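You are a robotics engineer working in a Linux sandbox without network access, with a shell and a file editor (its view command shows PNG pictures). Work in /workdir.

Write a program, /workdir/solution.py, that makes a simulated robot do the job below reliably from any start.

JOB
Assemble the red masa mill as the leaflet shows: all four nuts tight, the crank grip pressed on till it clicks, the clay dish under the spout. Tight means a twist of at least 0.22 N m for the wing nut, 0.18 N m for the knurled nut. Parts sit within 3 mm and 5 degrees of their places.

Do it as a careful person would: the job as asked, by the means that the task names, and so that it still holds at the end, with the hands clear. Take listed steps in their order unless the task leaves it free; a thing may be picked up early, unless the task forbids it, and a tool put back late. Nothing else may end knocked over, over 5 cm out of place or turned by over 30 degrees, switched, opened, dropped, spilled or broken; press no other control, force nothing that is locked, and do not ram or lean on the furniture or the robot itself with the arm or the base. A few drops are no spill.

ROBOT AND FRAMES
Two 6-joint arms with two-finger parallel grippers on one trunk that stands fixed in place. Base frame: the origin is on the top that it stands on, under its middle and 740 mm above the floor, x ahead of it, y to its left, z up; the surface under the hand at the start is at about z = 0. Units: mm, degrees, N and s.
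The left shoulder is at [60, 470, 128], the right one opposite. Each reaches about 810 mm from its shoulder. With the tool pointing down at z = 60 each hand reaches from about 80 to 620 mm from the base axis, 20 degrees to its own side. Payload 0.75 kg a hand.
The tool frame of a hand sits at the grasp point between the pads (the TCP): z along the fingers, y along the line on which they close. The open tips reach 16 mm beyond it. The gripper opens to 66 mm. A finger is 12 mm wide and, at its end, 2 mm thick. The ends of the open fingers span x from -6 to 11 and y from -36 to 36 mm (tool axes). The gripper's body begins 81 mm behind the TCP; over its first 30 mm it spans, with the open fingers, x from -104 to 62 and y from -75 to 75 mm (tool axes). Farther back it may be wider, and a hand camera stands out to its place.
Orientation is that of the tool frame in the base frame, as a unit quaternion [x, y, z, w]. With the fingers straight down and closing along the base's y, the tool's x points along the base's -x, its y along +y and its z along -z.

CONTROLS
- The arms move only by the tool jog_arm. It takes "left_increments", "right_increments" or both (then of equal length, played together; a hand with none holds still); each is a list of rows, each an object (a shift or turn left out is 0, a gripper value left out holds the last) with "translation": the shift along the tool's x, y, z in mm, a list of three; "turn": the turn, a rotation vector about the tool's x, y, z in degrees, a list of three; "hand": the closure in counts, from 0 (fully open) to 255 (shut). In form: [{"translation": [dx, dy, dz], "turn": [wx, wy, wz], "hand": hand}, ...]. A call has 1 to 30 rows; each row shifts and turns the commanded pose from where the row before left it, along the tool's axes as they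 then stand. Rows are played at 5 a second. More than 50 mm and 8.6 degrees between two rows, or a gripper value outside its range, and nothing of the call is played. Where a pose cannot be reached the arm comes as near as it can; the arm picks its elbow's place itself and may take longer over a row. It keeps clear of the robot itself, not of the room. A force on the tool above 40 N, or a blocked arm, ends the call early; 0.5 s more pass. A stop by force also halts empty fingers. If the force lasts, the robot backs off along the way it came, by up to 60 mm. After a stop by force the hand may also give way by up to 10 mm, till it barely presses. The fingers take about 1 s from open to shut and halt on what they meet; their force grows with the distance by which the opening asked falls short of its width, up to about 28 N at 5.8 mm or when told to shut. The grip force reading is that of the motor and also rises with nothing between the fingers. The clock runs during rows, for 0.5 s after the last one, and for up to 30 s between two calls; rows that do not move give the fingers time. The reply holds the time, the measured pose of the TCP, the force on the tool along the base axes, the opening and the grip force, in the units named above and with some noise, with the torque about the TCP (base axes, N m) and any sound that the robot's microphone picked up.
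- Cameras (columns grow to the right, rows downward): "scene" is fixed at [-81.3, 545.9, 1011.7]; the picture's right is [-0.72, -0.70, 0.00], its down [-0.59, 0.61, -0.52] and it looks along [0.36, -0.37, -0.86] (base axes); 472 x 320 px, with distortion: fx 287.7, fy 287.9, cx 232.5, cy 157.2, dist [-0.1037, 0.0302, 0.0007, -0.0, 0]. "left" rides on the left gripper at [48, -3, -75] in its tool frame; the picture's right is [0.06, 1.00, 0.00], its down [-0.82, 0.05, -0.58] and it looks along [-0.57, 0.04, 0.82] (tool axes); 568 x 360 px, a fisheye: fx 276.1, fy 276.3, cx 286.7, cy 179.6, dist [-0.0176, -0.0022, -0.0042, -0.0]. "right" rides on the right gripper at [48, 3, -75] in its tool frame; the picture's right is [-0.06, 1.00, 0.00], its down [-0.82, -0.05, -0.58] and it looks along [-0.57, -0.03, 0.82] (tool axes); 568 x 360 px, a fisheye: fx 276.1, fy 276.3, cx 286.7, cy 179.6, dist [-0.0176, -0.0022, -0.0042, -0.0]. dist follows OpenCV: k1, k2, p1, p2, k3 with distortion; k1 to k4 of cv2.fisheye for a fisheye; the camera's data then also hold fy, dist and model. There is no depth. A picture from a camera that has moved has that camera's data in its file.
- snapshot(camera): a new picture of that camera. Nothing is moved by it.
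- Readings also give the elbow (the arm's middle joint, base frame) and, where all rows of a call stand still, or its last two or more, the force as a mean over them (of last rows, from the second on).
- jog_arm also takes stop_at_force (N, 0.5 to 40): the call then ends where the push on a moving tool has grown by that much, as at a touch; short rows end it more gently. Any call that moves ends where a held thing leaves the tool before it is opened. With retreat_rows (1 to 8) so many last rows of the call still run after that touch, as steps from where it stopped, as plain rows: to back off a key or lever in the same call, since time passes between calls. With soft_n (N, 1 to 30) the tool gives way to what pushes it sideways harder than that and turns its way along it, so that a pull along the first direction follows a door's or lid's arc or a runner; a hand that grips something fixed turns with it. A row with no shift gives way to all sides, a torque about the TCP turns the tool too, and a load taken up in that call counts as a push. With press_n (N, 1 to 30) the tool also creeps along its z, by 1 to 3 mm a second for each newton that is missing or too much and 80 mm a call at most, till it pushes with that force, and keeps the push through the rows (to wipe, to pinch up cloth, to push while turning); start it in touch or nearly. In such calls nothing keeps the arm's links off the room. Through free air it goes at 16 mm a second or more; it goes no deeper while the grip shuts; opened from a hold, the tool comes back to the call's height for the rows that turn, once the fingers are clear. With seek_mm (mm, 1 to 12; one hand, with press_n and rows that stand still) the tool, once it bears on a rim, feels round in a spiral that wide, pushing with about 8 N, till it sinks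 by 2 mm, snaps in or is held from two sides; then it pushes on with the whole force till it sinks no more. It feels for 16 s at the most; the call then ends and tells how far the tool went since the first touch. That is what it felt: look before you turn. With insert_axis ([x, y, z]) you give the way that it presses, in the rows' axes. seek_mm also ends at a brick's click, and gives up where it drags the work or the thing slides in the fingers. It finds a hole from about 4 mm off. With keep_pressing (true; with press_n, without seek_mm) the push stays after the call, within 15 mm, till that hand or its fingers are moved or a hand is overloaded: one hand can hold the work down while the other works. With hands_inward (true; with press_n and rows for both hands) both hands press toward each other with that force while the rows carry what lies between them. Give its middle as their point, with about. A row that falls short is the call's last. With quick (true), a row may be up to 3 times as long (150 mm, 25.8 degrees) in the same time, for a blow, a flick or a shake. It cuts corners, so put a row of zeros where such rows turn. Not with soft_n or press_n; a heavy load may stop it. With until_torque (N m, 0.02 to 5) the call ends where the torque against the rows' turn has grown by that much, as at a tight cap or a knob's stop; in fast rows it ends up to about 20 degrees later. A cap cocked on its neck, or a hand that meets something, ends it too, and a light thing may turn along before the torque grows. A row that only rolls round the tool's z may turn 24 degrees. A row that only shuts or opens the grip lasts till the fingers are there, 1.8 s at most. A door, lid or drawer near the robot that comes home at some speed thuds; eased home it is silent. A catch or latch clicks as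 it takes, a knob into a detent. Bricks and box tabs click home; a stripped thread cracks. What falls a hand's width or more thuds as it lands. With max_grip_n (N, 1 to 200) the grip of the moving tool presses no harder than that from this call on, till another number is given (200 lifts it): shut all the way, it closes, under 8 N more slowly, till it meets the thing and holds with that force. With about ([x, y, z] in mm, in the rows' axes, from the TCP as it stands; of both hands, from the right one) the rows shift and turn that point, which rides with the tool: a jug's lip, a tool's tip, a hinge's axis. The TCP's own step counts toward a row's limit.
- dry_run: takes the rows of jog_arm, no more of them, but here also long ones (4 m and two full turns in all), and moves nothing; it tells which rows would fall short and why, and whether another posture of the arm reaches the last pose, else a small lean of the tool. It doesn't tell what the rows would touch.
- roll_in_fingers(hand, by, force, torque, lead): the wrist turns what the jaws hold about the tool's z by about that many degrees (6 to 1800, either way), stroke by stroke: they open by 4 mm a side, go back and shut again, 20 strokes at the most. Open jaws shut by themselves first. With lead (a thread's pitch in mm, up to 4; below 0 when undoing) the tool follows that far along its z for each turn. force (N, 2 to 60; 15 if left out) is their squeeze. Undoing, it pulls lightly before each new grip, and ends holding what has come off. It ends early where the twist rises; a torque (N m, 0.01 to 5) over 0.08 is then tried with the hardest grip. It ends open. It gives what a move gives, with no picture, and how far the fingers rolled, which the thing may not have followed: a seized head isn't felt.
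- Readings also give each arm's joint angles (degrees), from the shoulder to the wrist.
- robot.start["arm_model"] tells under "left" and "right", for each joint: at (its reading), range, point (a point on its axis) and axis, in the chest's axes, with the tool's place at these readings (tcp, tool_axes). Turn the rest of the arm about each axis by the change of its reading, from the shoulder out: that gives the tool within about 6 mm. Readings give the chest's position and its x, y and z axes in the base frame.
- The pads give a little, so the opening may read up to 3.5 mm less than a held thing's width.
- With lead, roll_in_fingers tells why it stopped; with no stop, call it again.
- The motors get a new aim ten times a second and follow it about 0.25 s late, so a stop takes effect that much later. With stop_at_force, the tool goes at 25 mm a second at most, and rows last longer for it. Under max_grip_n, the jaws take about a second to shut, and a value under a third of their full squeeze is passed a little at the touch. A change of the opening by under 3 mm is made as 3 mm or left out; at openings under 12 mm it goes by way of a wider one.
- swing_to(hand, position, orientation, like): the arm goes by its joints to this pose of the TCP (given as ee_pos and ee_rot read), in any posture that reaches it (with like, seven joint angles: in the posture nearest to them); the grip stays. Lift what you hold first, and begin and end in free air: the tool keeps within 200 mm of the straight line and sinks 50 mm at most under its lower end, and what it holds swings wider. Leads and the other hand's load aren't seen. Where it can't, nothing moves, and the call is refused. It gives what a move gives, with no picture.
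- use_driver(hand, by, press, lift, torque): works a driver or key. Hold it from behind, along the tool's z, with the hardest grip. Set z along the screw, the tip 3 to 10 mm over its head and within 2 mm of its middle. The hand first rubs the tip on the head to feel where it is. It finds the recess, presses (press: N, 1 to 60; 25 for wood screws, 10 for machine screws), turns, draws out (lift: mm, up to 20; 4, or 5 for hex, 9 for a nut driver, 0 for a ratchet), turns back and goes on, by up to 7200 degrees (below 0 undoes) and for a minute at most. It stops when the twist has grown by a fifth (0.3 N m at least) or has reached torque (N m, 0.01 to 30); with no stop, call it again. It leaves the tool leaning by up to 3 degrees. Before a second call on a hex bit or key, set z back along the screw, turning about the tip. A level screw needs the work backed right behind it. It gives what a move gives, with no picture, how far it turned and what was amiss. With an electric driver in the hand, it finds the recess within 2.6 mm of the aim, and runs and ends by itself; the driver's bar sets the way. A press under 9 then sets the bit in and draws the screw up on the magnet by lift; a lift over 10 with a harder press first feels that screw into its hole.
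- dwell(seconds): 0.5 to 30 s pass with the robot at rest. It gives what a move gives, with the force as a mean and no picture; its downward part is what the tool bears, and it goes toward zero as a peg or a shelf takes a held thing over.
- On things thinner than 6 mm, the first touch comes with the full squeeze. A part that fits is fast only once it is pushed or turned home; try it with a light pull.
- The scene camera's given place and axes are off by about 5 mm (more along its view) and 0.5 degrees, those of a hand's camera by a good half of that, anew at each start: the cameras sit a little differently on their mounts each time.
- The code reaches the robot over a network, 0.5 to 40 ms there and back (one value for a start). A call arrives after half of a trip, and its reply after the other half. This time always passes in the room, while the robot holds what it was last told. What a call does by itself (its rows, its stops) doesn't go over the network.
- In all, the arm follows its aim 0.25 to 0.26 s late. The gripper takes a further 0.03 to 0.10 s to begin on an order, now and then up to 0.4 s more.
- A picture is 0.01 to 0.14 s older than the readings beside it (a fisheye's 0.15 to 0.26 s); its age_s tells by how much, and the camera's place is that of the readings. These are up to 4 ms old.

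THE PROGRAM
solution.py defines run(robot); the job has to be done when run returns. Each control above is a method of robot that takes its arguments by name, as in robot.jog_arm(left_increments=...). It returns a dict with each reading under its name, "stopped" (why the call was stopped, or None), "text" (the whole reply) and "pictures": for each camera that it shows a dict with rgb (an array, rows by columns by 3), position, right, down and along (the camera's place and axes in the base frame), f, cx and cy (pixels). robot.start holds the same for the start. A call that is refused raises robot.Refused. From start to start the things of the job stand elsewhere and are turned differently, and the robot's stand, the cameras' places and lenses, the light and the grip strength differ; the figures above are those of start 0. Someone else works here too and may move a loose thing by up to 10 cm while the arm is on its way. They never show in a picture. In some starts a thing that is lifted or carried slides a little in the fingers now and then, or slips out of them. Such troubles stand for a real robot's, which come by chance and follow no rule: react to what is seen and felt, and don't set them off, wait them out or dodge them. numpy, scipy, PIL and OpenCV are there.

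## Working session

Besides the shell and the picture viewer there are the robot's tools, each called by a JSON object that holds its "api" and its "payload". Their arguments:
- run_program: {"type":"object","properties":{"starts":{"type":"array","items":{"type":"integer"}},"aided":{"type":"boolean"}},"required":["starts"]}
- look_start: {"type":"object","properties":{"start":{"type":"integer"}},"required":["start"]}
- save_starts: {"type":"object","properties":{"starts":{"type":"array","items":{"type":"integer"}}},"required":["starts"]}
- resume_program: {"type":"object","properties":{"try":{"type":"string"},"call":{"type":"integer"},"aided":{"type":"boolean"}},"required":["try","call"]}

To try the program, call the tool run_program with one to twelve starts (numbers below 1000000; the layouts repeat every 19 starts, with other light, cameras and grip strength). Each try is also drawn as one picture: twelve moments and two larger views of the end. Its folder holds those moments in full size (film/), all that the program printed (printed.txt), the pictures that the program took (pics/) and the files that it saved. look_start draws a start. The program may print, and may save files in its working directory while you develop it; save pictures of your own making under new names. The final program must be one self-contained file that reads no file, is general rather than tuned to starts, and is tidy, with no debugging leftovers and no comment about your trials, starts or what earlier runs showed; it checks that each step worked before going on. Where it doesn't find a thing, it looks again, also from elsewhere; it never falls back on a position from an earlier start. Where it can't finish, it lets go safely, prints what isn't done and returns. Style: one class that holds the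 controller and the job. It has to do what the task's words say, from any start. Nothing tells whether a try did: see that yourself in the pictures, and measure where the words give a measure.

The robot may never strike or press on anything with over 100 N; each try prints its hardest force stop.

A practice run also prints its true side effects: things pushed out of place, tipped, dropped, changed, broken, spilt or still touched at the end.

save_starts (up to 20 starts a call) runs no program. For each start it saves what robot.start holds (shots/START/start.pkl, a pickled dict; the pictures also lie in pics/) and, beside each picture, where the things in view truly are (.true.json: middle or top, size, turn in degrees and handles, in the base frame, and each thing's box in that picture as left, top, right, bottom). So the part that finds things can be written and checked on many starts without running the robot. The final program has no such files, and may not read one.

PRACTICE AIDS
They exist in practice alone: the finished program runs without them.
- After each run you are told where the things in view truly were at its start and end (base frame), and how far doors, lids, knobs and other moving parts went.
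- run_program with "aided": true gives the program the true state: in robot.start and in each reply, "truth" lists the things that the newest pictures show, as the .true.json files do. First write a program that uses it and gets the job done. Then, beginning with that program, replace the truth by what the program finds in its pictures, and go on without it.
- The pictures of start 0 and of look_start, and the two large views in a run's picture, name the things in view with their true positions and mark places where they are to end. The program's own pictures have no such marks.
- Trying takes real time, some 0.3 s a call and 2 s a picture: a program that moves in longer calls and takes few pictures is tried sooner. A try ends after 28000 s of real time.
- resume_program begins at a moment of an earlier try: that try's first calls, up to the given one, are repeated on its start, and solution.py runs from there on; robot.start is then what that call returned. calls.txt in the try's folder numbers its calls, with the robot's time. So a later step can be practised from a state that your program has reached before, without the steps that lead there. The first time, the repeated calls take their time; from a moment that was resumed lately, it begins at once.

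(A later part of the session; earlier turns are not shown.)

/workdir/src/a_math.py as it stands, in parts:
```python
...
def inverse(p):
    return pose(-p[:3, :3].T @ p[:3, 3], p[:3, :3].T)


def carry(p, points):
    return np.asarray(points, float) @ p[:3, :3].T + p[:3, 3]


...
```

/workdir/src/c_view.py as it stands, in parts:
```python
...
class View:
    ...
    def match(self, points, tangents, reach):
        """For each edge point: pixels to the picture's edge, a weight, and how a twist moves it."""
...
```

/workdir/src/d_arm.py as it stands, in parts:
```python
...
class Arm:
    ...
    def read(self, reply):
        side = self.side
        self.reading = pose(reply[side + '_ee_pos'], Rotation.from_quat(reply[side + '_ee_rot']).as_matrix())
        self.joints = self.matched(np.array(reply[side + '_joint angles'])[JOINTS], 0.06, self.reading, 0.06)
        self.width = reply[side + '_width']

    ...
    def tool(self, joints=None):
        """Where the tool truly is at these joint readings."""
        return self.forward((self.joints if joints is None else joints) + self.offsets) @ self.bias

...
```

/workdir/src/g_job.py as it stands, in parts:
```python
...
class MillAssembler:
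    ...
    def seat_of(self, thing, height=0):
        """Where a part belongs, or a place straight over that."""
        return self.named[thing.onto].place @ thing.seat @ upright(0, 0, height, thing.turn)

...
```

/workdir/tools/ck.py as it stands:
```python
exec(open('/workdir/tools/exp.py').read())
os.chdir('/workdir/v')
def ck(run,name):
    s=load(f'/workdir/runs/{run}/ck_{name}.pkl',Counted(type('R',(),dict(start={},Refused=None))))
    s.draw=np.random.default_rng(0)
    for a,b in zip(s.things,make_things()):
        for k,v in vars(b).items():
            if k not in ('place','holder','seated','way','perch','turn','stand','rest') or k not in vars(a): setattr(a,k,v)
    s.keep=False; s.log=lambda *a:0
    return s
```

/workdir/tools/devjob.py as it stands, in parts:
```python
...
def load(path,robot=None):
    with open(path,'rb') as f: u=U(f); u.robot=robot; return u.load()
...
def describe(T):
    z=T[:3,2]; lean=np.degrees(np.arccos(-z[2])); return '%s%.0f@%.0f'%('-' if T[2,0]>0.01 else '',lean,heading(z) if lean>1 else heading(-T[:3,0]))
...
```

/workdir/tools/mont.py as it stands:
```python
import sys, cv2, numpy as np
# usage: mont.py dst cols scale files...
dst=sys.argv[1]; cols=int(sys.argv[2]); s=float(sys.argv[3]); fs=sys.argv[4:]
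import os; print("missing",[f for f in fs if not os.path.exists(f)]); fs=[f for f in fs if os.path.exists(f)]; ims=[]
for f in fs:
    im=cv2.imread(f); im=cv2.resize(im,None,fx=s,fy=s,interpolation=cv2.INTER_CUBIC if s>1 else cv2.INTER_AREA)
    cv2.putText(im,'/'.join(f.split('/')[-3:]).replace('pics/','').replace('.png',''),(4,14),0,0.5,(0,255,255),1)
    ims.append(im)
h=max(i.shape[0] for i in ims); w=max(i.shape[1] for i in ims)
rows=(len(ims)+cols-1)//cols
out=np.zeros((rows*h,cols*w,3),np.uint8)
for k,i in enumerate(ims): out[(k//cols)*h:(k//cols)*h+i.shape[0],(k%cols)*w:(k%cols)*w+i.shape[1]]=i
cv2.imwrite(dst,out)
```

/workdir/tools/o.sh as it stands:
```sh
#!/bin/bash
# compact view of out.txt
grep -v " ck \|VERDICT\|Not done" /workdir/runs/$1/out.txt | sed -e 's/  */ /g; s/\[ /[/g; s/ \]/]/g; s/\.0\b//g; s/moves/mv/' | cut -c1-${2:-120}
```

```bash
cd /workdir; for n in 19 21 22 23 25 26 27 28 29 30; do echo $n $(stat -c '%w %y' runs/060_start$n/out.txt | cut -c12-19,47-56) $(grep " ck " runs/060_start$n/out.txt | tail -1); done; uptime; free -m; ps aux --sort=-%cpu | head -5 | cut -c1-150
```

```text
19 09:11:16 10:46:50. [1409 2450s] ck 28 call 1409 cpu 259 real 5278
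21 09:11:20 09:21:26. [186 346s] ck 04 call 186 cpu 73 real 368
22 09:11:21 10:09:17. [1302 2119s] ck 30 call 1302 cpu 252 real 3042
23 09:11:14 09:25:59. [312 592s] ck 04 call 312 cpu 66 real 648
25 09:10:49 10:32:30. [1393 2467s] ck 30 call 1393 cpu 270 real 4451
26 09:10:52 09:26:10. [368 610s] ck 08 call 368 cpu 100 real 658
27 09:10:53 09:17:51. [91 180s] ck 03 call 91 cpu 74 real 178
28 09:12:03 12:16:11. [1639 3069s] ck 28 call 1639 cpu 272 real 10621
29 09:10:50 09:51:49. [1041 1759s] ck 23 call 1041 cpu 236 real 2050
30 09:12:07 11:07:19. [1516 2608s] ck 30 call 1516 cpu 258 real 6489
 12:18:46 up 16:43,  0 users,  load average: 0.50, 0.16, 0.05
               total        used        free      shared  buff/cache   available
Mem:            3984         404        3029          13         806        3580
Swap:              0           0           0
USER       PID %CPU %MEM    VSZ   RSS TTY      STAT START   TIME COMMAND
agent    16057  6.6  0.0   5704  2904 ?        S    12:18   0:00 bash /dev/fd/3
root         1  0.5  0.3  67672 14804 ?        S<Ll Dec25   5:12 /process_api --firecracker-init --addr 0.0.0.0:2024 --max-ws-buffer-size 32768 --bloc
root     15925  0.2  0.0      0     0 ?        I    12:17   0:00 [kworker/0:1-events]
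```

```bash
cd /workdir; for n in 27 21 23; do echo "=== $n"; tools/o.sh 060_start$n 150 | head -48; done
```

```text
=== 27
[43 80s] bronze bush [288. -91.] l 2.3 10@-60 -> 10@-16 drop 0 
[68 145s] gate 12 mv 7 [-0.3 -0.2 5.1 -0.3 -0.1 -0.]
[69 146s] down -2 [-0.4 -0.6 1.7 -0.5 0.1 -0.2] [-1.6, 1.2, 13.5]
Trouble: the left hand finds no way out
[70 147s] RECOVER {'put_back': False} [(37.2, None), (66, None)]
Trouble: no hand can bring the bronze bush to its place
[75 152s] RECOVER {'put_back': True} [(47.7, None), (66, None)]
Trouble: no hand can bring the bronze bush to its place
[79 159s] RECOVER {'put_back': False} [(57.9, None), (66, None)]
Trouble: no hand can bring the bronze bush to its place
[83 167s] RECOVER {'put_back': True} [(65.8, None), (66, None)]
Trouble: no hand can bring the bronze bush to its place
[87 174s] RECOVER {'giving_up': True} [(65.8, None), (66, None)]
=== 21
[43 80s] bronze bush [301. -65.] l 2.1 10@-60 -> 10@-14 drop 0 
[89 208s] gate 12 mv 31 13>13 13>12 12>12 12>11 11>11 11>10 10>9 9>9 [-0.1 1.1 8.6 -0.4 0.1 -0.]
[93 218s] down -2 8>8 [-0.4 -0.5 8.8 -0.2 0. -0.3] [-2.4, 2.4, 0]
[97 219s] ratings [46 67 64]
[100 223s] ratings [29 31 33]
[102 227s] ratings [30 35 27]
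[102 227s] inspect [0. 0. 0. 0. 0. 0.] [([397, 90], [46, 95], -69, 59)]
[102 227s] spindle [209. -321.] r 5.9 55@116 -> 55@29 drop 0 
[131 270s] gate 21.5 mv 13 [-1. 1.1 14.7 -0.1 -0. -0.3]
[133 272s] down -2 [0.1 -0.3 10.3 -0. 0.2 -0.] [-0.5, -4.7, 0.2]
[137 274s] ratings [9 10 7]
[139 278s] ratings [1 2 4]
[141 283s] ratings [10 12 13]
Trouble: the spindle does not show on its seat
[141 283s] RECOVER {'put_back': False} [(65.8, None), (21.3, None)]
[145 286s] FIND spindle
[170 324s] found [549.5 394.3 6.7] yaw 148.3 tilt 89.3
Trouble: no hand can bring the spindle to its place
[170 324s] RECOVER {'put_back': True} [(65.8, None), (66, None)]
Trouble: no hand can bring the spindle to its place
[174 337s] RECOVER {'put_back': False} [(65.8, None), (66, None)]
Trouble: no hand can bring the spindle to its place
[178 340s] RECOVER {'put_back': True} [(65.8, None), (66, None)]
Trouble: no hand can bring the spindle to its place
[182 343s] RECOVER {'giving_up': True} [(65.8, None), (66, None)]
=== 23
[44 81s] bronze bush [341. -50.] l 4.6 -20@15 -> -20@-165 drop 0 
[72 160s] gate 12 mv 11 10>7 [-0.7 -0.1 7.4 0.1 0.3 -0.1]
[76 170s] down -2 5>5 [-0.1 -0.8 4.8 0. 0.2 0.1] [-4.4, 4.2, -0.3]
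[80 171s] ratings [68 68 44]
[80 171s] inspect [0. 0. 0. 0. 0. 0.] [([395, 90], [49, 71], 100, 0)]
[80 171s] spindle [164. -298.] r 6.7 55@-151 -> 55@28 drop 0 
[278 568s] gate 21.5 mv 170 28>28 28>28 28>28 28>28 29>28 28>29 29>29 29>29 28>28 28>27 27>27 27>27 [-1. -4.7 24.2 12.7 -0.4 11.6]
Trouble: the right arm cannot reach along its way
[278 568s] RECOVER {'put_back': False} [(66, None), (11.5, 'spindle')]
Trouble: the right arm cannot reach its goal
[282 572s] RECOVER {'put_back': True} [(66, None), (11, 'spindle')]
Trouble: the right arm cannot reach its goal
[286 575s] RECOVER {'put_back': False} [(66, None), (10.8, 'spindle')]
Trouble: the right arm cannot reach its goal
[290 578s] RECOVER {'put_back': True} [(66, None), (10.8, 'spindle')]
Trouble: the right arm cannot reach its goal
[294 581s] RECOVER {'giving_up': True} [(66, None), (10.8, 'spindle')]
Trouble: the right arm cannot reach its goal
[298 584s] RECOVER {'put_back': False} [(66, None), (10.8, 'spindle')]
Trouble: the right arm stopped: stopped in row 1 (right hand): the held thing left the tool; the commanded pose is now the measured one
[303 588s] RECOVER {'put_back': True} [(66, None), (0, 'spindle')]
Trouble: it found no way there; nothing moved
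[306 589s] RECOVER {'put_back': False} [(66, None), (0, 'spindle')]
Trouble: it found no way there; nothing moved
[309 590s] RECOVER {'put_back': True} [(66, None), (0, 'spindle')]
Trouble: it found no way there; nothing moved
```

```bash
cd /workdir; tools/o.sh 060_start26 150 | sed -n '/gasket/,$p' | head -30; echo; tools/o.sh 060_start29 150 | sed -n '/bridge/,$p' | head -40; for n in 19 28; do echo "=== $n"; tools/o.sh 060_start$n 170 | sed -n '/\] crank /,$p' | head -48; done
```

```text
[225 387s] gasket [259. 488.] l 4.9 -20@165 -> -20@60 drop 8 
Trouble: the left arm stopped: stopped in row 4 (left hand): the held thing left the tool; the commanded pose is now the measured one
[250 436s] RECOVER {'put_back': False} [(0, 'gasket'), (65.9, None)]
[255 441s] FIND gasket
Trouble: the gasket is nowhere to be seen
[280 481s] RECOVER {'put_back': True} [(65.9, None), (65.9, None)]
[284 485s] FIND gasket
Trouble: the gasket is nowhere to be seen
[308 522s] RECOVER {'put_back': False} [(65.9, None), (65.9, None)]
[312 527s] FIND gasket
Trouble: the gasket is nowhere to be seen
[336 564s] RECOVER {'put_back': True} [(65.9, None), (65.9, None)]
[340 569s] FIND gasket
Trouble: the gasket is nowhere to be seen
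[364 606s] RECOVER {'giving_up': True} [(65.9, None), (65.9, None)]

[923 1576s] bridge [539. -81.] r 10.8 45@79 -> 45@60 drop 0 
[948 1620s] gate 18 mv 9 18>14 [-1.9 -0.8 14.5 -0.2 -0. 0.]
[953 1632s] down -2 10>10 [-1.5 -2.2 11.1 0.1 -0.3 -0.5] [-1.8, -4.4, -3.4]
[957 1634s] ratings [40 59 63]
[959 1639s] ratings [23 64 64]
[961 1644s] ratings [20 35 39]
Trouble: the bridge hangs over its seat
[961 1644s] RECOVER {'put_back': False} [(65.8, None), (44.4, None)]
[966 1648s] bridge [403. 92.] l 1.7 10@-90 -> 10@-90 drop 0 
Trouble: the left arm cannot reach its goal
[977 1664s] RECOVER {'put_back': True} [(36, 'bridge'), (54.2, None)]
Trouble: the left arm stopped: stopped in row 4 (left hand): the held thing left the tool; the commanded pose is now the measured one
[980 1667s] RECOVER {'put_back': False} [(0, 'bridge'), (54.2, None)]
[984 1671s] FIND bridge
Trouble: the bridge is nowhere to be seen
[1009 1710s] RECOVER {'put_back': True} [(65.8, None), (64.4, None)]
[1013 1716s] FIND bridge
Trouble: the bridge is nowhere to be seen
[1037 1753s] RECOVER {'giving_up': True} [(65.8, None), (64.4, None)]
=== 19
[955 1592s] crank [418. -105.] r 9.8 10@94 -> 10@90 drop 0 stage [220. 38.] tilt 0>0
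[971 1630s] crank [220. 38.] l 3.3 20@-90 -> 20@-60 drop 0 
[996 1670s] gate 26.3 mv 8 [1.1 0.2 18.4 0.2 -0.1 0.1]
[1006 1679s] gate 10.7 mv 8 [0.9 0.1 4.8 -0.1 -0.1 0.6]
[1007 1680s] down -2 [0.2 -0. -0.8 -0. -0.3 0.4] [4.7, -4.4, 1.8]
[1011 1682s] ratings [52 52 32]
[1011 1682s] inspect [0.5 -0.4 0.3 -1. 5.8 -0.2] [([422, 40], [193, 237], -61, 6)]
[1011 1682s] washer [136. -211.] r 11.1 40@-165 -> 40@59 drop 4 
[1041 1735s] gate 12.3 mv 13 13>8 [-0.1 -0.4 7.6 -0.1 0.4 0.]
[1042 1736s] down 4 [-0.1 -0.8 5.6 -0.1 0.4 0.] [2.3, 2.8, 8.6]
[1046 1738s] ratings [43 44 21]
[1046 1738s] inspect [0. 0. 0. -0. 0. -0.] [([396, 88], [218, 224], 170, 5)]
[1046 1738s] knurled nut [298. -14.] l 2.7 20@-15 -> 20@-45 drop 0 
[1071 1782s] gate 9.3 mv 9 7>6 [0.7 1. 6.2 0. -0.4 0.2]
[1072 1783s] down 3 [0.8 1. 6. -0. -0.3 0.2] [-3.3, 4.7, 3.2]
[1076 1785s] ratings [71 67 57]
[1076 1785s] inspect [-0. -0. 5. 0. -0. 0.] [([396, 88], [227, 244], -117, 1)]
Trouble: the left hand met something as it turned
[1114 1852s] RECOVER {'put_back': False} [(34.7, None), (6.5, None)]
Trouble: the left hand met something as it turned
[1163 1924s] RECOVER {'put_back': True} [(33.2, None), (6.8, None)]
Trouble: the left hand met something as it turned
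[1220 2020s] RECOVER {'put_back': False} [(33.2, None), (6.8, None)]
Trouble: the left hand met something as it turned
[1324 2248s] RECOVER {'put_back': True} [(32.9, None), (6.8, None)]
Trouble: the left hand met something as it turned
[1403 2444s] RECOVER {'giving_up': True} [(32.9, None), (6.8, None)]
=== 28
[987 1651s] crank [495. -98.] r 9.9 10@85 -> 10@120 drop 0 stage [211. 50.] tilt 0>0
[1004 1693s] crank [211. 50.] l 3.4 20@-60 -> 20@-65 drop 0 
[1027 1728s] gate 26.3 mv 5 [-0.1 1. 16.7 -0.2 0.4 0.]
[1039 1739s] gate 10.7 mv 10 [0.5 0.6 1.2 -0.1 0.3 0.]
[1040 1740s] down -2 [0.1 0.2 -1.5 0. -0.1 0.2] [4.1, -3.7, 2.5]
[1044 1742s] ratings [54 56 29]
[1044 1742s] inspect [0.7 -0.2 -0.1 -0.2 5.7 0.3] [([419, 40], [194, 237], -64, 5)]
[1044 1742s] washer [117. -191.] l 9 -45@-135 -> -45@25 drop 4 
[1070 1784s] gate 12.3 mv 9 [-0.3 -0. 7.7 -0.3 0.4 0.2]
[1071 1785s] down 4 [-0.3 -0.1 7.4 -0.3 0.4 0.2] [3.6, -6.1, 3]
[1075 1787s] ratings [56 62 59]
[1075 1787s] inspect [0. 0. -0. -0. 0. 0.] [([395, 89], [218, 223], 104, 5)]
[1075 1787s] knurled nut [313. 19.] l 5.1 40@45 -> 40@-48 drop 0 
[1153 1956s] gate 9.3 mv 57 7>7 7>7 7>7 7>7 7>7 7>7 7>7 7>7 7>6 6>6 9>6 6>6 [0.3 0. 6.2 0.3 -0.3 0.1]
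[1154 1957s] down 3 [0.2 0.2 6.2 0.2 -0.3 0.2] [-3, 4.7, 4.7]
[1158 1960s] ratings [53 51 22]
[1158 1960s] inspect [0. -0. 5. 0. 0. 0.] []
Trouble: the left hand met something as it turned
[1275 2232s] RECOVER {'put_back': False} [(33.9, None), (6.4, None)]
Trouble: the left hand met something as it turned
[1399 2538s] RECOVER {'put_back': True} [(33.9, None), (6.7, None)]
Trouble: the left hand met something as it turned
[1504 2780s] RECOVER {'put_back': False} [(33.3, None), (6.7, None)]
Trouble: the left hand met something as it turned
[1591 2996s] RECOVER {'put_back': True} [(34.5, None), (6.7, None)]
Trouble: the left hand met something as it turned
[1633 3063s] RECOVER {'giving_up': True} [(33.3, None), (6.7, None)]
```

```bash
cd /workdir; python3 - <<'EOF'
import re
names='ready bush spindle wiper plate worm gasket upper nut1 nut2 nut3 run1 run2 run3 t1 t2 t3 t4 t5 t6 hopper bridge nylon crank washer knurl ktight grip press dish park'.split()
runs=['060_start%d'%n for n in (22,25,30,19,28,29)]+['058_start%d'%n for n in (13,16,17,18)]
T={}
for r in runs:
    p=(0,0); T[r]={}
    for l in open(f'runs/{r}/out.txt'):
        m=re.match(r'\[(\d+) (\d+)s\] ck (\d+) call \d+ cpu (\d+) real (\d+)',l)
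        if m: k=int(m[3])-1; c=(int(m[2]),int(m[5])); T[r][k]=(c[0]-p[0],c[1]-p[1]); p=c
print(' '*8,*['%9s'%r[-9:].replace('start','') for r in runs])
for k,n in enumerate(names[:30]): print('%-8s'%n,*['%4d/%4d'%T[r][k] if k in T[r] else ' '*9 for r in runs])
EOF
```

```text
              0_22      0_25      0_30      0_19      0_28      0_29      8_13      8_16      8_17      8_18
ready      82/  99   80/  98   81/  91   81/  99   86/  99   80/  98   82/ 122   82/ 126   80/ 114   80/ 116
bush       70/  63   65/  48   74/  70   71/  69   72/  72   66/  55   75/ 147   65/ 120   64/ 120   84/ 163
spindle    54/  62   48/  58   58/  73   54/  64   45/  55   56/  72   53/ 115   41/ 106   50/ 101   49/ 116
wiper      70/  74   54/  70   72/  81   61/  70   54/  61   60/  81   71/ 147   75/ 179   69/ 159   75/ 135
plate      61/  75   70/  80   59/  72   61/  77   73/  84   99/ 106   60/ 115   63/ 124   63/ 115   64/ 115
worm       60/  63   65/  85   54/  58   62/  63   53/  56   57/  64   58/ 134   58/ 117   56/ 124   60/ 147
gasket     53/  54   52/  53   56/  59   60/  56   55/  54   56/  61   56/ 135   56/ 134   55/ 127   61/ 143
upper      68/  75   58/  71   59/  69   95/ 108   76/  84  147/ 165   65/ 188   65/ 204   67/ 185   65/ 191
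nut1       48/  56   53/  59   56/  63   48/  55   55/  57   46/  59   50/ 128   57/ 152   54/ 139   60/ 140
nut2       47/  52   59/  59   48/  57   45/  60   55/  68   41/  60   51/ 125   54/ 145   60/ 144   60/ 151
nut3       41/  56   46/  57   52/  61   50/  69   49/  65   45/  63   47/ 119   44/ 125   43/ 124   60/ 147
run1       97/ 102   97/ 107   95/  99   94/ 104   97/ 104   96/ 110   88/ 175   88/ 189   89/ 193   86/ 176
run2       99/ 109   93/ 118  101/ 101  117/ 119  116/ 114  113/ 119  101/ 217   85/ 188   93/ 214   89/ 182
run3       72/  58  105/ 100   90/  84  107/  97  110/  95  103/  94   64/ 124   91/ 181   91/ 177   87/ 138
t1         85/ 106   79/ 112   97/ 117  172/ 193   99/ 123   89/ 105   63/ 132   73/ 165  114/ 258   65/ 135
t2         66/  91   75/ 107   94/ 122   73/ 105  129/ 181  152/ 210  124/ 290   57/ 107  170/ 371   76/ 187
t3        186/ 280   51/  57   63/  73   85/ 105   77/ 126   80/ 142  211/ 503   46/ 102   91/ 216   63/ 120
t4         32/  31   65/ 105   28/  42   36/  36   41/  35   38/  38   37/  63   39/  62   35/  58   34/  57
t5         58/  82   36/  44   81/ 134   35/  41  102/ 162   45/  56   40/  76   33/  55   55/ 114   34/  61
t6         30/  31   38/  40   35/  58   31/  36   57/  88   54/  89   29/  48   34/  71   71/ 151   33/  57
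hopper     47/  52   47/  55   46/  99   41/  48   47/  55   53/  52   45/  67   52/ 115   49/  59   47/  75
bridge     62/  69   43/  55   49/ 114   54/  57   48/  45  177/ 148   60/  60   45/  79   46/  42   47/  66
nylon      70/  97  113/ 212   61/ 139   59/  77   55/  63    6/   3   53/  62   58/ 124   65/  79   65/ 142
crank      99/  97   85/  79   83/ 171   90/  77   91/  81             91/  74   96/ 146   87/  74   65/ 106
washer     41/  43   43/  45   48/ 105   56/  66   45/  45             40/  39   55/ 103   47/  57   51/  74
knurl     107/ 185  531/1405  641/2948   47/  52  173/ 302             51/  63   60/  74   54/  82   46/  60
ktight    197/ 653  200/ 810  220/1092  659/3252 1103/8226            139/ 340  157/ 368  135/ 346  155/ 324
grip       50/ 107   45/ 106   39/  86    6/  23    6/  21             47/  54   49/  64   51/  60   53/  76
press      22/  40   24/  55   25/  58                                 24/  25   24/  32   24/  29   20/  25
dish       45/  80   47/ 101   43/  93                                 52/  67   45/  60   49/  54   52/  61
```

```bash
cd /workdir; awk -F'[][ ]' '$2>=1066 && $2<=1125' runs/060_start19/log.txt | sed -e 's/  */ /g' | cut -c1-190 | head -70; echo; tools/o.sh 060_start25 200 | sed -n '/\] knurled nut /,/crank grip/p'; tools/o.sh 060_start30 200 | sed -n '/\] knurled nut /,/crank grip/p';  tools/o.sh 060_start22 200 | sed -n '/\] knurled nut /,/crank grip/p'
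```

```text
[1069 1776s] lower 2.3 [-0.3 -0.3 13.7 0.8 0. 0.2] -> [-0.2 0.6 6.6 0.1 -0.1 0.2] [ 1.6 -3.1 -1.3]
[1071 1782s] lower 2.3 [ 0.8 1. 6.1 0.1 -0.1 0.5] -> [ 0.7 1. 6.2 0. -0.4 0.2] [ 2.9 -3.3 3.1]
[1071 1782s] rub 1 6.6 -> 6.2 trim [-0.3 -0.4 0. ]
[1071 1782s] # gate 9.3 moves 9 7>6 [ 0.7 1. 6.2 0. -0.4 0.2]
[1072 1783s] lower 3.0 [ 0.7 1. 6.2 0. -0.4 0.2] -> [ 0.8 1. 6. -0. -0.3 0.2] [-3.3 4.7 3.2]
[1072 1783s] # down 3 [ 0.8 1. 6. -0. -0.3 0.2] [-3.3, 4.7, 3.2]
[1076 1785s] fit 1075 l mill OK sup 0.38 n 27 sur 0.2 d [-0. -0. -0. 0. -0. -0.] dist 336
[1076 1785s] fit 1076 r mill OK sup 0.52 n 39 sur 0.3 d [-0. 0.1 -0.1 0.1 -0. 0. ] dist 362
[1076 1785s] # ratings [71 67 57]
[1076 1785s] # inspect [-0. -0. 5. 0. -0. 0.] [([396.0, 88.0], [227.0, 244.0], -117.0, 1)]
[1076 1785s] # ck 26 call 1076 cpu 239 real 2003
[1080 1798s] fit 1080 r mill OK sup 0.61 n 216 sur 1.8 d [ 0.2 1.4 0.7 0.1 -0.1 0.1] dist 375
[1080 1798s] fit 1080 r crank OK sup 0.58 n 263 sur 0.8 d [ 0.9 -0.3 0.3 -0.7 -0.5 -0.2] dist 225
[1091 1810s] swing_to None {} 
[1094 1817s] fit 1094 l mill OK sup 0.50 n 276 sur 0.7 d [ 0.3 -0.5 -0.4 -0. 0. 0.1] dist 351
[1100 1824s] swing_to None {} 
[1104 1833s] stroke 0 T 0.00 by 214 q6 -164 w 26.4 [ 0.4 -0.7 0.3]
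[1105 1834s] swing_to None {} 
[1109 1844s] jog_arm stopped in row 16 (left hand): the held thing left the tool; the commanded pose is now the measured one {"left joints allow a turn about the tool's z of": [90.0, -250.0]
[1110 1845s] swing_to None {} 
[1111 1848s] stroke 0 T 0.01 by 214 q6 -165 w 0.0 [ 2.3 -4.8 3.6]
[1112 1848s] swing_to None {} 
[1113 1851s] jog_arm stopped in row 6 (left hand): the force on the tool passed its limit at 47 N (the readings are from after the stop); the commanded pose is now the measured one {"left jo
[1114 1852s] swing_to None {'stops so far': '1, the hardest at 47 N'} stops so far: 1, the hardest at 47 N
[1114 1852s] # RECOVER {'put_back': False} [(34.7, None), (6.5, None)]
[1115 1852s] swing_to None {'stops so far': '1, the hardest at 47 N'} stops so far: 1, the hardest at 47 N
[1118 1855s] swing_to None {'stops so far': '1, the hardest at 47 N'} stops so far: 1, the hardest at 47 N
[1124 1865s] fit 1124 r mill OK sup 0.61 n 224 sur 1.5 d [ 0. 1.4 0.9 0.2 -0. -0. ] dist 392
[1124 1865s] fit 1124 r crank OK sup 0.56 n 218 sur 1.2 d [ 0.3 -0.7 1.3 0.4 0.4 0.8] dist 234

[948 1620s] knurled nut [317. -42.] l 2.9 20@-15 -> 19@-46 drop 0 
[1151 2079s] gate 9.3 mv 174 10>7 7>7 7>7 7>7 11>10 10>7 7>7 7>7 11>10 10>7 7>7 7>7 [1.4 2.8 14.8 0. -0.3 0.3]
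Trouble: the knurled nut does not go in
[1151 2079s] RECOVER {'put_back': False} [(26, 'knurled nut'), (66, None)]
[1186 2147s] gate 9.3 mv 25 7>7 7>7 7>6 6>7 9>6 6>7 7>6 [1.2 0.2 6.2 -0.3 -0.9 0.]
[1187 2148s] down 3 [1.8 0.1 6.4 -0.2 -0.4 0.] [-2.9, 2.6, -0.6]
[1191 2151s] ratings [60 55 47]
[1191 2151s] inspect [0. 0. 5. -0. 0. 0.] [([396, 90], [227, 244], -83, 1)]
[1290 2337s] twist 0.34 by 103 w 27.6
[1297 2346s] twist 0.38 by 37 w 26
[1304 2351s] crank grip [351. -94.] l 3.9 30@-15 -> 30@-64 drop 0 
[1002 1640s] knurled nut [314. 24.] l 5.2 40@45 -> 40@-47 drop 0 
[1203 2105s] gate 9.3 mv 168 7>7 7>7 7>7 7>7 11>8 8>7 7>8 8>8 11>8 8>7 7>7 7>7 [1.8 2.3 10.3 -0.1 0. -0.]
Trouble: the knurled nut does not go in
[1203 2105s] RECOVER {'put_back': False} [(25.7, 'knurled nut'), (66, None)]
[1289 2278s] gate 9.3 mv 72 7>7 7>7 7>7 7>7 7>7 7>7 9>7 7>7 7>7 7>7 7>7 7>6 [-1.1 1. 6.2 0.4 -0.6 0.1]
[1290 2279s] down 3 [-0.9 0.8 6.3 0.3 -0.3 0.1] [-1.6, 2.5, -0.1]
[1294 2281s] ratings [64 60 33]
[1294 2281s] inspect [0. -0. 5. 0. 0. 0.] [([396, 88], [227, 244], 169, 1)]
[1385 2452s] twist 0.28 by 214 w 25.7
[1413 2480s] twist 0.24 by 214 w 25.7
[1420 2488s] twist 0.37 by 14 w 27.1
[1428 2496s] twist 0.40 by 18 w 27.1
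[1435 2501s] crank grip [365. -114.] l 3.7 40@-30 -> 38@-47 drop 0 
[1052 1698s] knurled nut [318. -50.] l 2.7 20@-15 -> 20@-47 drop 0 
[1100 1802s] gate 9.3 mv 31 7>7 7>7 7>7 7>7 7>7 7>7 7>6 6>6 [-0.6 0.5 6.2 -0.2 -0.5 -0.1]
[1101 1803s] down 3 [-0.5 0.3 6.5 -0.2 -0.5 -0.1] [-2.4, 2.9, 1]
[1105 1805s] ratings [50 50 48]
[1105 1805s] inspect [0. -0. 5. 0. 0. 0.] []
[1201 1988s] twist 0.33 by 91 w 27.6
[1209 1997s] twist 0.36 by 35 w 26
[1216 2002s] crank grip [286. 17.] l 5.9 30@75 -> 29@-63 drop 0 
```

```bash
cd /workdir; awk -F'[][ ]' '$2>=1158 && $2<=1200' runs/060_start28/log.txt | sed -e 's/  */ /g' | grep -v swing_to | cut -c1-150 | head -16; for n in 22 25 30; do echo; grep -A400 "ck 26" runs/060_start$n/log.txt | grep stroke | sed -e 's/  */ /g' | cut -d' ' -f5- | tr '\n' ';' | cut -c1-900; done; echo;  grep -A400 "ck 26" runs/058_start12/log.txt | grep -v swing_to | sed -e 's/  */ /g' | cut -c1-140 | head -14; ls runs/060_start19/film runs/060_start19/fits | grep -E "s.png|^10[6-9]" | tr '\n' ' '
```

```text
[1158 1960s] fit 1157 l mill OK sup 0.43 n 40 sur 1.1 d [-0.2 -0.2 0.1 0. -0.1 -0.1] dist 306
[1158 1960s] fit 1158 r mill OK sup 0.50 n 64 sur 0.4 d [ 0.1 -0. -0.1 0. 0. -0. ] dist 357
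[1158 1960s] # ratings [53 51 22]
[1158 1960s] # inspect [ 0. -0. 5. 0. 0. 0.] []
[1158 1960s] # ck 26 call 1158 cpu 245 real 2374
[1162 1971s] fit 1162 r mill OK sup 0.55 n 257 sur 0.6 d [-0.1 -0.4 -0. -0.1 -0.1 0.1] dist 374
[1162 1971s] fit 1162 r crank OK sup 0.50 n 265 sur 1.3 d [ 0.2 -0.1 0.8 1.7 0.6 -1.1] dist 225
[1178 1993s] fit 1178 l mill OK sup 0.52 n 262 sur 0.8 d [-0.4 -0.8 -0.1 -0.1 0.1 0.1] dist 344
[1188 2009s] stroke 0 T 0.00 by 215 q6 -164 w 25.8 [ 2.8 -3.7 0.8]
[1193 2020s] jog_arm stopped in row 16 (left hand): the held thing left the tool; the commanded pose is now the measured one {"left joints allow a tur
[1195 2024s] stroke 0 T 0.00 by 215 q6 -165 w 0.0 [ 1.4 -6.1 8.5]
[1200 2033s] jog_arm stopped in row 12 (left hand): the held thing left the tool; the commanded pose is now the measured one {"left joints allow a tur

T 0.06 by 214 q6 -164 w 25.7 [ 1.2 -0.9 5.3];T 0.04 by 213 q6 -164 w 26.0 [ 0.8 -0.1 2.5];T 0.05 by 213 q6 -164 w 25.7 [-0.6 1.3 1.4];T 0.09 by 213 q6 -164 w 26.0 [ 4.3 -4.6 9.9];T 0.03 by 213 q6 -164 w 26.0 [0.3 0.1 1.1];T 0.03 by 213 q6 -164 w 25.7 [ 4.2 -5.6 6.2];T 0.02 by 213 q6 -164 w 26.0 [ 1.7 -3.1 6.2];T 0.09 by 213 q6 -164 w 26.0 [ 2.4 -3.7 -0.4];T 0.08 by 213 q6 -164 w 26.0 [ 1.7 -2.5 8. ];T 0.15 by 212 q6 -163 w 26.0 [ 2.2 -1.1 0.4];T 0.33 by 91 q6 -42 w 27.6 [-3.1 2. 5.5];T 0.36 by 35 q6 15 w 26.0 [-2.2 2.7 2. ];

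T 0.03 by 214 q6 -164 w 26.0 [ 2.9 -2.6 11.3];T 0.03 by 213 q6 -164 w 26.0 [ 4. -5.5 10.9];T 0.07 by 213 q6 -164 w 26.0 [ 1.3 -0.5 6. ];T 0.10 by 213 q6 -164 w 26.0 [-0.8 -0.2 -2.8];T 0.01 by 213 q6 -164 w 26.2 [ 2.8 -3.3 10.1];T 0.07 by 213 q6 -164 w 26.2 [ 2. -2.1 7.6];T 0.00 by 213 q6 -164 w 26.2 [ 0.1 -1.2 7.1];T 0.06 by 213 q6 -164 w 26.2 [ 2.5 -4.2 8.2];T 0.16 by 213 q6 -164 w 26.0 [ 4.8 -3.6 1.9];T 0.14 by 213 q6 -163 w 26.2 [-1.9 2.4 3.4];T 0.34 by 103 q6 -54 w 27.6 [ 2.8 -3.5 2.6];T 0.38 by 37 q6 12 w 26.0 [-5. 4.5 0.1];

T 0.07 by 214 q6 -164 w 25.7 [-4.3 6.3 6.6];T 0.11 by 213 q6 -164 w 25.7 [-3.3 5.5 4.7];T 0.04 by 213 q6 -164 w 25.7 [-1.6 4.9 -0.2];T 0.07 by 213 q6 -164 w 25.7 [-2.6 5.2 6.7];T 0.11 by 213 q6 -164 w 25.7 [-5. 7.5 0.3];T 0.06 by 214 q6 -164 w 26.1 [0.6 1.3 5.1];T 0.12 by 213 q6 -164 w 25.7 [-5.9 8. 1.5];T 0.11 by 213 q6 -164 w 25.7 [-5.3 6.8 1.9];T 0.28 by 214 q6 -164 w 25.7 [-5.1 6.2 6. ];T 0.24 by 214 q6 -164 w 25.7 [-5.2 6.1 4.7];T 0.37 by 14 q6 35 w 27.1 [-5.4 6.3 0.3];T 0.40 by 18 q6 32 w 27.1 [1.6 0. 0. ];

[1169 2040s] # ck 26 call 1169 cpu 255 real 3991
[1169 2040s] # RECOVER {'giving_up': True} [(65.9, None), (66.0, None)]
[1173 2045s] # ck 27 call 1173 cpu 255 real 3997
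00_0s.png 01_44s.png 02_129s.png 03_239s.png 04_370s.png 05_592s.png 06_859s.png 07_1071s.png 08_1330s.png 09_1722s.png 10_2121s.png 11_2460s.png 1060_crank.jpg 1060_knurled_nut.jpg 1060_mill.jpg 1062_crank.jpg 1062_knurled_nut.jpg 1062_mill.jpg 1063_crank.jpg 1063_knurled_nut.jpg 1063_mill.jpg 1075_mill.jpg 1076_mill.jpg 1080_crank.jpg 1080_mill.jpg 1094_mill.jpg 
```

```bash
cd /workdir; python3 - <<'EOF'
exec(open('/workdir/tools/ck.py').read())
for run,lo,hi in (('060_start19',1090,1113),('060_start28',1172,1200),('060_start22',1120,1150),('060_start25',1205,1230)):
    s=ck(run,'26'); a=s.left; nut=s.named['knurled nut']; seat=s.seat_of(nut,0)
    print(run)
    for m in pickle.load(open(f'/workdir/runs/{run}/moves.pkl','rb')):
        if lo<=m[0]<=hi and m[1]=='left':
            f=lambda q:carry(inverse(seat)@a.tool(q),PINCH[:3,3]).round(1)
            print(m[0],'from',f(m[2]),'goal',f(m[5]),'end',f(m[8]),'q6 %.0f'%m[8][5],describe(a.tool(m[8])),m[11])
EOF
```

```text
060_start19
1093 from [-234.9  221.    53. ] goal [-6.1 -1.5 37.8] end [-3.5  0.3 37.9] q6 50 4@-45 [-4.4, 5.1, -4.1]
1095 from [-3.1  0.4 38. ] goal [-3.8 -2.3 11.8] end [-3.3 -0.7 11.2] q6 50 4@-44 [5.2, -5.8, 2.6]
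1096 from [-3.3 -0.7 11.2] goal [-3.8 -2.3 11.8] end [-3.4 -0.8 11.4] q6 50 4@-44 [2.3, -2.3, 0.6]
1097 from [-3.4 -0.8 11.4] goal [-3.8 -2.3 11.8] end [-4.1 -1.4 13.9] q6 50 4@-45 [-1.2, 1.3, -2.4]
1098 from [-4.1 -1.4 13.9] goal [-3.8 -2.3 11.8] end [-3.4 -2.5  8. ] q6 50 3@-43 [-2.1, 2.9, 0.4]
1099 from [-3.4 -2.5  8. ] goal [-3.8 -2.3 11.8] end [-3.3 -2.5 12.2] q6 50 4@-45 [3.5, -3.8, 0.7]
1102 from [-3.3 -2.7 10.6] goal [-0.1 -0.3 12.1] end [-0.3  0.3 13.5] q6 50 5@-45 [1.3, -1.2, -0.6]
1107 from [-8.6 -2.3 20.2] goal [-0.1 -0.2 11.5] end [ 0.2 -0.4 13.8] q6 49 7@-46 [-3.5, 3.1, -1.7]
060_start28
1177 from [-314.9 -104.9   54.1] goal [-1.7 -8.3 37.7] end [-5.  -9.2 39.5] q6 50 8@-44 [-3.6, 4.5, -3.6]
1179 from [-4.8 -9.  39.2] goal [ 1.2 -5.6 11.9] end [ 2.2 -7.  11.4] q6 50 8@-46 [4.1, -4.9, 3.5]
1180 from [ 2.2 -7.  11.4] goal [ 1.2 -5.6 11.9] end [ 1.2 -6.3 11.6] q6 50 8@-46 [3.4, -3.4, 0.7]
1183 from [ 2.1 -6.9 12. ] goal [ 0.8 -1.3 12.3] end [ 2.6 -3.1 14.3] q6 50 9@-46 [-3.9, 4.4, -1.6]
1184 from [ 2.6 -3.1 14.3] goal [ 0.8 -1.3 12.3] end [ 2.1 -2.4  7.7] q6 50 7@-46 [-3.6, 3.7, -2.3]
1185 from [ 2.1 -2.4  7.7] goal [ 0.7 -1.3 12.3] end [ 2.  -1.   8.6] q6 50 8@-45 [1.4, -1.3, -1.3]
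1186 from [ 2.  -1.   8.6] goal [ 0.8 -1.3 12.3] end [ 1.8 -1.1 10.5] q6 51 8@-45 [2.0, -0.9, -0.6]
1191 from [ 0.8 -8.2 18.5] goal [ 0.7 -1.4 11.7] end [ 2.2 -1.6 11.4] q6 50 10@-44 [-0.7, 1.6, -0.3]
1198 from [ 4.8 -7.3  6.1] goal [ 0.7 -1.4 11.3] end [ 1.5 -1.9 11.3] q6 50 11@-47 [0.3, -0.5, -1.7]
060_start22
1126 from [-231.7  221.3   57.1] goal [-5.  -2.3 38.5] end [-5.9 -0.7 39.3] q6 50 4@-49 [-3.9, 4.6, -3.2]
1128 from [-5.8 -1.  38.9] goal [-3.8 -2.4 12.3] end [-3.1 -1.5 10.4] q6 50 4@-48 [5.1, -5.3, 2.7]
1129 from [-3.1 -1.5 10.4] goal [-3.8 -2.4 12.3] end [-3.6 -1.5 10.8] q6 50 4@-48 [1.1, -0.7, -1.5]
1130 from [-3.6 -1.5 10.8] goal [-3.8 -2.4 12.3] end [-3.8 -1.9 11.8] q6 50 4@-49 [2.2, -2.8, -0.2]
1133 from [-3.9 -1.7 14.4] goal [-0.2 -0.1 12.6] end [-1.1 -0.8 10.6] q6 50 4@-49 [-3.4, 4.2, -2.7]
1138 from [-4.4 -3.6 14.6] goal [-0.2 -0.1 12. ] end [-0.5 -0.4 10.2] q6 49 5@-47 [-3.9, 5.0, -2.3]
1143 from [-3.1 -3.7 11.7] goal [-0.2 -0.1 11.5] end [-0.3  0.7 12. ] q6 49 7@-44 [-4.2, 3.9, -2.4]
1148 from [-3.8 -3.1 16.3] goal [-0.2 -0.1 11. ] end [-0.4 -0.9 10.8] q6 50 7@-42 [-1.9, 2.6, -1.1]
060_start25
1210 from [-240.5  218.5   57.2] goal [-4.9 -2.5 38.4] end [-4.7  0.2 38.4] q6 50 4@-45 [-4.4, 5.0, -3.4]
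1212 from [-4.6  0.3 38.3] goal [-3.2 -2.5 12.3] end [-1.6 -0.8 11.5] q6 50 4@-42 [5.0, -6.2, 3.1]
1213 from [-1.6 -0.8 11.5] goal [-3.2 -2.5 12.3] end [-4.7 -2.3 11.2] q6 50 3@-42 [0.0, -0.1, -1.4]
1214 from [-4.7 -2.3 11.2] goal [-3.1 -2.5 12.3] end [-2.  -3.1 13.6] q6 50 4@-42 [4.8, -4.5, 2.4]
1215 from [-2.  -3.1 13.6] goal [-3.2 -2.5 12.3] end [-3.9 -2.7 12.8] q6 50 4@-41 [0.4, -0.9, 1.9]
1218 from [-3.7 -2.7 14.6] goal [ 0.4 -0.1 12.5] end [0.7 0.  9.5] q6 50 4@-41 [-4.9, 4.8, -3.4]
1219 from [0.7 0.  9.5] goal [ 0.3 -0.1 12.5] end [ 1.9  0.5 15.3] q6 50 5@-40 [-0.5, 1.2, -3.6]
1220 from [ 1.9  0.5 15.3] goal [ 0.3 -0.1 12.5] end [ 1.7  0.  12.7] q6 50 4@-41 [0.2, -0.5, 2.4]
1225 from [-5.4 -3.8 14. ] goal [ 0.3 -0.  12. ] end [ 1.  -1.5 13.9] q6 49 5@-44 [-4.9, 4.3, -2.3]
1226 from [ 1.  -1.5 13.9] goal [ 0.3 -0.1 12. ] end [ 1.1 -0.7 12.4] q6 49 5@-43 [-0.3, -0.4, 1.0]
```

```bash
cd /workdir; L(){ awk -F'[][ ]' -v a=$2 -v b=$3 '$2>=a && $2<=b' runs/060_start$1/log.txt | sed -e 's/  */ /g; s/\[ /[/g; s/ \]/]/g; s/\.0\b//g; s/\. / /g; s/ [0-9]*s\]/]/' | grep -v "swing_to\|fit .* mill OK" | cut -c1-${4:-135}; }; L 21 46 93; echo; L 23 84 125
```

```text
[47] fit 47 l bronze bush OK sup 0.75 n 139 sur 0.5 d [1.5 0.6 -0.2 -0.1 -0.1 -0.] dist 155
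[52] fit 52 l bronze bush OK sup 0.76 n 159 sur 0.9 d [0.5 -0.9 -0.9 -1.6 -0.8 0.] dist 115
[52] held 31 [-0.5 0.9 -0.3 -1.2 -0.6 0.2]
[56] fit 55 l bronze bush OK sup 0.80 n 159 sur 0.3 d [-0 -0.1 0.1 -0.4 -0.1 -0.] dist 115
[56] fit 56 r bronze bush OK sup 0.48 n 64 sur 0.6 d [-0.1 0.3 0.6 -0.2 -0.1 -0.] dist 243
[59] fit 58 l bronze bush OK sup 0.80 n 159 sur 0.1 d [0.1 -0.1 -0.2 0 -0.1 -0.] dist 115
[59] fit 59 r bronze bush OK sup 0.51 n 62 sur 0.2 d [0.1 0 0.1 -0.1 -0 -0.] dist 250
[65] lower 5 [-0.1 0.2 16.1 0.1 0.1 -0.2] -> [-0.3 -1.3 12.7 -0.2 0.2 -0.2] [-4.7 3.5 16.5]
[67] lower 5 [-0.5 -1.3 12.9 -0.2 0.2 0.3] -> [-0.4 -1.2 12.5 -0.5 0.2 0.1] [-4.1 4.6 16.4]
[67] rub 1 12.7 -> 12.5 trim [0.2 0.5 0.]
[69] lower 5 [-0.2 -1 12.3 -0.7 0.3 0.] -> [-0.2 -1.2 12.1 -0.8 0.3 -0.] [-3.4 3 8.8]
[69] rub -2 12.5 -> 12.1 trim [0.3 0.9 0.]
[71] lower 5 [-0.2 -0.6 11.7 -0.7 0.3 0.] -> [-0.2 -0.5 11.6 -0.5 0.2 -0.1] [-5.4 7.1 5.9]
[71] rub 2 12.1 -> 11.6 trim [0.4 1.2 0.]
[73] lower 5 [-0.2 -0.2 11.2 -0.7 0.2 -0.] -> [0 -0.7 11.3 -0.6 0.2 -0.1] [-5.5 6.8 4.1]
[73] rub -3.2 11.6 -> 11.3 trim [0.5 1.2 0.]
[81] lower 5 [0.2 0.7 15.4 0.5 0.7 -0.4] -> [0.5 -2.9 11.3 -0.8 -0 -0.4] [-1.4 2.8 15.1]
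[83] lower 5 [-0.9 1.2 9.9 -0.4 -0 0.1] -> [0.1 -0.5 10.8 -0.5 -0.1 -0.2] [-5.2 5.6 4.5]
[83] rub 1 11.3 -> 10.8 trim [0.6 0.9 0.]
[85] lower 5 [-0.9 0.1 11.4 -0.8 0.2 0.2] -> [-0 -1 10.5 -0.7 0.2 0.1] [-6.5 6.4 2.4]
[85] rub -2 10.8 -> 10.5 trim [0.8 1.1 -0.3]
[87] lower 5 [-0.5 -0.1 9.3 -0.6 0.1 0.] -> [-0.4 -0.1 9.3 -0.5 0.1 0.] [-4.7 8.9 1.4]
[87] rub 2 10.5 -> 9.3 trim [0.8 1.3 -0.3]
[89] lower 5 [-0.3 2.2 9.5 -0.3 0.1 -0.] -> [-0.1 1.1 8.6 -0.4 0.1 -0.] [-1.7 3.4 -2.]
[89] rub -3.2 9.3 -> 8.6 trim [0.7 0.7 -0.3]
[89] # gate 12 moves 31 13>13 13>12 12>12 12>11 11>11 11>10 10>9 9>9 [-0.1 1.1 8.6 -0.4 0.1 -0.]
[90] lower -2 [-0.1 1.1 8.6 -0.4 0.1 -0.] -> [-0.9 0.3 7.7 -0.5 0.1 -0.] [-5.3 5.7 17.9]
[92] lower -2 [-0.6 -0.6 8.6 -0.6 0.4 0.3] -> [-0.6 -0.6 8.3 -0.8 0.1 -0.1] [-4.7 4.5 18.4]
[92] rub 1 7.7 -> 8.3 trim [0.2 0.2 -0.6]
[93] lower 7.3 [-0.6 -0.6 8.3 -0.8 0.1 -0.1] -> [-0.4 -0.5 8.8 -0.2 0 -0.3] [-2.4 2.4 0.]
[93] # down -2 8>8 [-0.4 -0.5 8.8 -0.2 0 -0.3] [-2.4, 2.4, 0]

[85] fit 85 r spindle OK sup 0.65 n 251 sur 1.1 d [2.3 2.4 0.6 -0.1 -0.2 -1.7] dist 179
[92] fit 92 r spindle OK sup 0.41 n 262 sur 2.1 d [0.3 1.5 -2.2 3.4 0.1 -3.1] dist 138
[92] held 11.3 [0.2 -0.5 -1.6 2.7 0.2 -2.9]
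[98] fit 97 r spindle OK sup 0.34 n 253 sur 1.7 d [-1.2 1.1 -0.3 0.2 0.5 0.9] dist 138
[98] fit 98 l spindle REJ sup 0.07 n 194 sur -1 d [-0.1 2.7 -0.6 -0.3 -0 0.1] dist 278
[107] fit 106 r spindle REJ sup 0.33 n 259 sur -1 d [-0.7 0.2 -0.1 0.8 0.4 0.2] dist 138
[107] fit 107 l spindle REJ sup 0.08 n 190 sur -1 d [-0.1 2.7 -0.4 -0.9 -0.2 0.1] dist 280
[107] fit 106 r spindle OK sup 0.42 n 254 sur 2.1 d [-0.5 1.8 -3 8 -0 1.9] dist 139
[107] fit 107 l spindle REJ sup 0.14 n 210 sur -1 d [-0.1 3 0 1.6 0 -1.4] dist 281
[115] lower 14.5 [-0.2 -1.1 31.3 -1.7 1.6 -0.2] -> [-0 -6.4 29.1 -1.7 -0.4 0.1] [1.6 1.1 16.3]
[117] lower 14.5 [-1.5 -1.7 27.6 -0.1 -0.7 -0.2] -> [-1.5 -4.4 27.9 -1.3 -0.5 -0.1] [0.5 0.2 14.7]
[117] rub 1 29.1 -> 27.9 trim [0.6 0.7 0.]
[119] lower 14.5 [-1.5 -1.3 27.5 -0.3 -0.2 -0.1] -> [-0.6 -4.9 27.3 -1.4 -0.3 -0.1] [1.7 -0.3 14.8]
[119] rub -2 27.9 -> 27.3 trim [1.2 1.2 0.]
[121] lower 14.5 [-1.3 -1.7 27.2 -0.6 -0.2 -0.3] -> [-0.3 -5 26.9 -1.5 -0.2 0.1] [2 2.4 16.1]
[121] rub 2 27.3 -> 26.9 trim [1.7 1.9 0.]
[123] lower 14.5 [-0.8 0.1 25.3 -0.4 -0.1 0.] -> [0.2 -3.1 24.8 -1.2 -0.4 -0.1] [1.3 -0.6 13.]
[123] rub -3.2 26.9 -> 24.8 trim [2 1.9 0.]
```

```bash
cd /workdir; F=runs/060_start23/fits; G=runs/060_start21/fits; ls $G | sed -n '/^00[5-9]/p;/^010/p' | tr '\n' ' '; python3 tools/mont.py v/m.png 4 1 $F/0085_spindle.jpg $F/0092_spindle.jpg $F/0097_spindle.jpg $F/0098_spindle.jpg $G/0058_bronze_bush.jpg $G/0059_bronze_bush.jpg $G/0075_bronze_bush.jpg $G/0076_bronze_bush.jpg; awk -F'[][ ]' '$2>=74 && $2<=80' runs/060_start21/log.txt | cut -c1-140; for n in 19 22 25 26 28 29 30; do grep -m1 -B1 -A0 "held 1[0-4]" runs/060_start$n/log.txt | cut -c1-130 | sed 's/  */ /g'; done
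```

```text
0052_bronze_bush.jpg 0055_bronze_bush.jpg 0055_mill.jpg 0056_bronze_bush.jpg 0056_mill.jpg 0058_bronze_bush.jpg 0058_mill.jpg 0059_bronze_bush.jpg 0059_mill.jpg 0096_mill.jpg 0097_mill.jpg 0100_mill.jpg 0102_mill.jpg 0106_spindle.jpg missing ['runs/060_start21/fits/0075_bronze_bush.jpg', 'runs/060_start21/fits/0076_bronze_bush.jpg']
[86 172s] fit 86 r spindle OK sup 0.73 n 245 sur 1.6 d [-0.9 1.3 2. 1.4 0.6 0.3] dist 133
[86 172s] held 13.6 [-0.6 -0.8 0.9 0.6 0.4 0.5]
[87 172s] fit 87 r spindle OK sup 0.62 n 258 sur 1.0 d [-0.9 -0. 1.2 0.5 0.6 0.2] dist 139
[87 172s] held 13.6 [-0.4 -1. -0.3 -0.2 0.3 -0. ]
[76 163s] fit 76 r spindle OK sup 0.72 n 236 sur 0.8 d [ 1.1 -1. -0. -0.5 -0.9 -0.4] dist 136
[76 163s] held 13.6 [ 1.3 0.1 -0.7 -0.4 -1. -0.4]
[77 169s] fit 77 r spindle OK sup 0.66 n 229 sur 0.9 d [ 0.5 0. -0.4 1.6 -0.3 1. ] dist 131
[77 169s] held 13.4 [ 0.5 0.9 0. 1.5 -0.3 0.8]
[80 175s] fit 80 r spindle OK sup 0.72 n 287 sur 1.3 d [-1. -1.3 1.5 0.3 0.6 0.7] dist 131
[80 175s] held 13.3 [-0.7 -1. 1.2 0.3 0.5 0.9]
[80 166s] fit 80 r spindle OK sup 0.77 n 234 sur 1.1 d [ 1.4 0. 0.6 -0.8 -1. 0.3] dist 131
[80 166s] held 13.6 [ 1.1 0.6 0.2 -0.7 -0.9 -0.1]
[80 172s] fit 80 r spindle OK sup 0.75 n 231 sur 1.0 d [-1.2 0. -0.5 -0.9 0.8 -0.9] dist 132
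[80 172s] held 13.5 [-0.6 0.6 -1.4 -0.7 0.4 -0.7]
```

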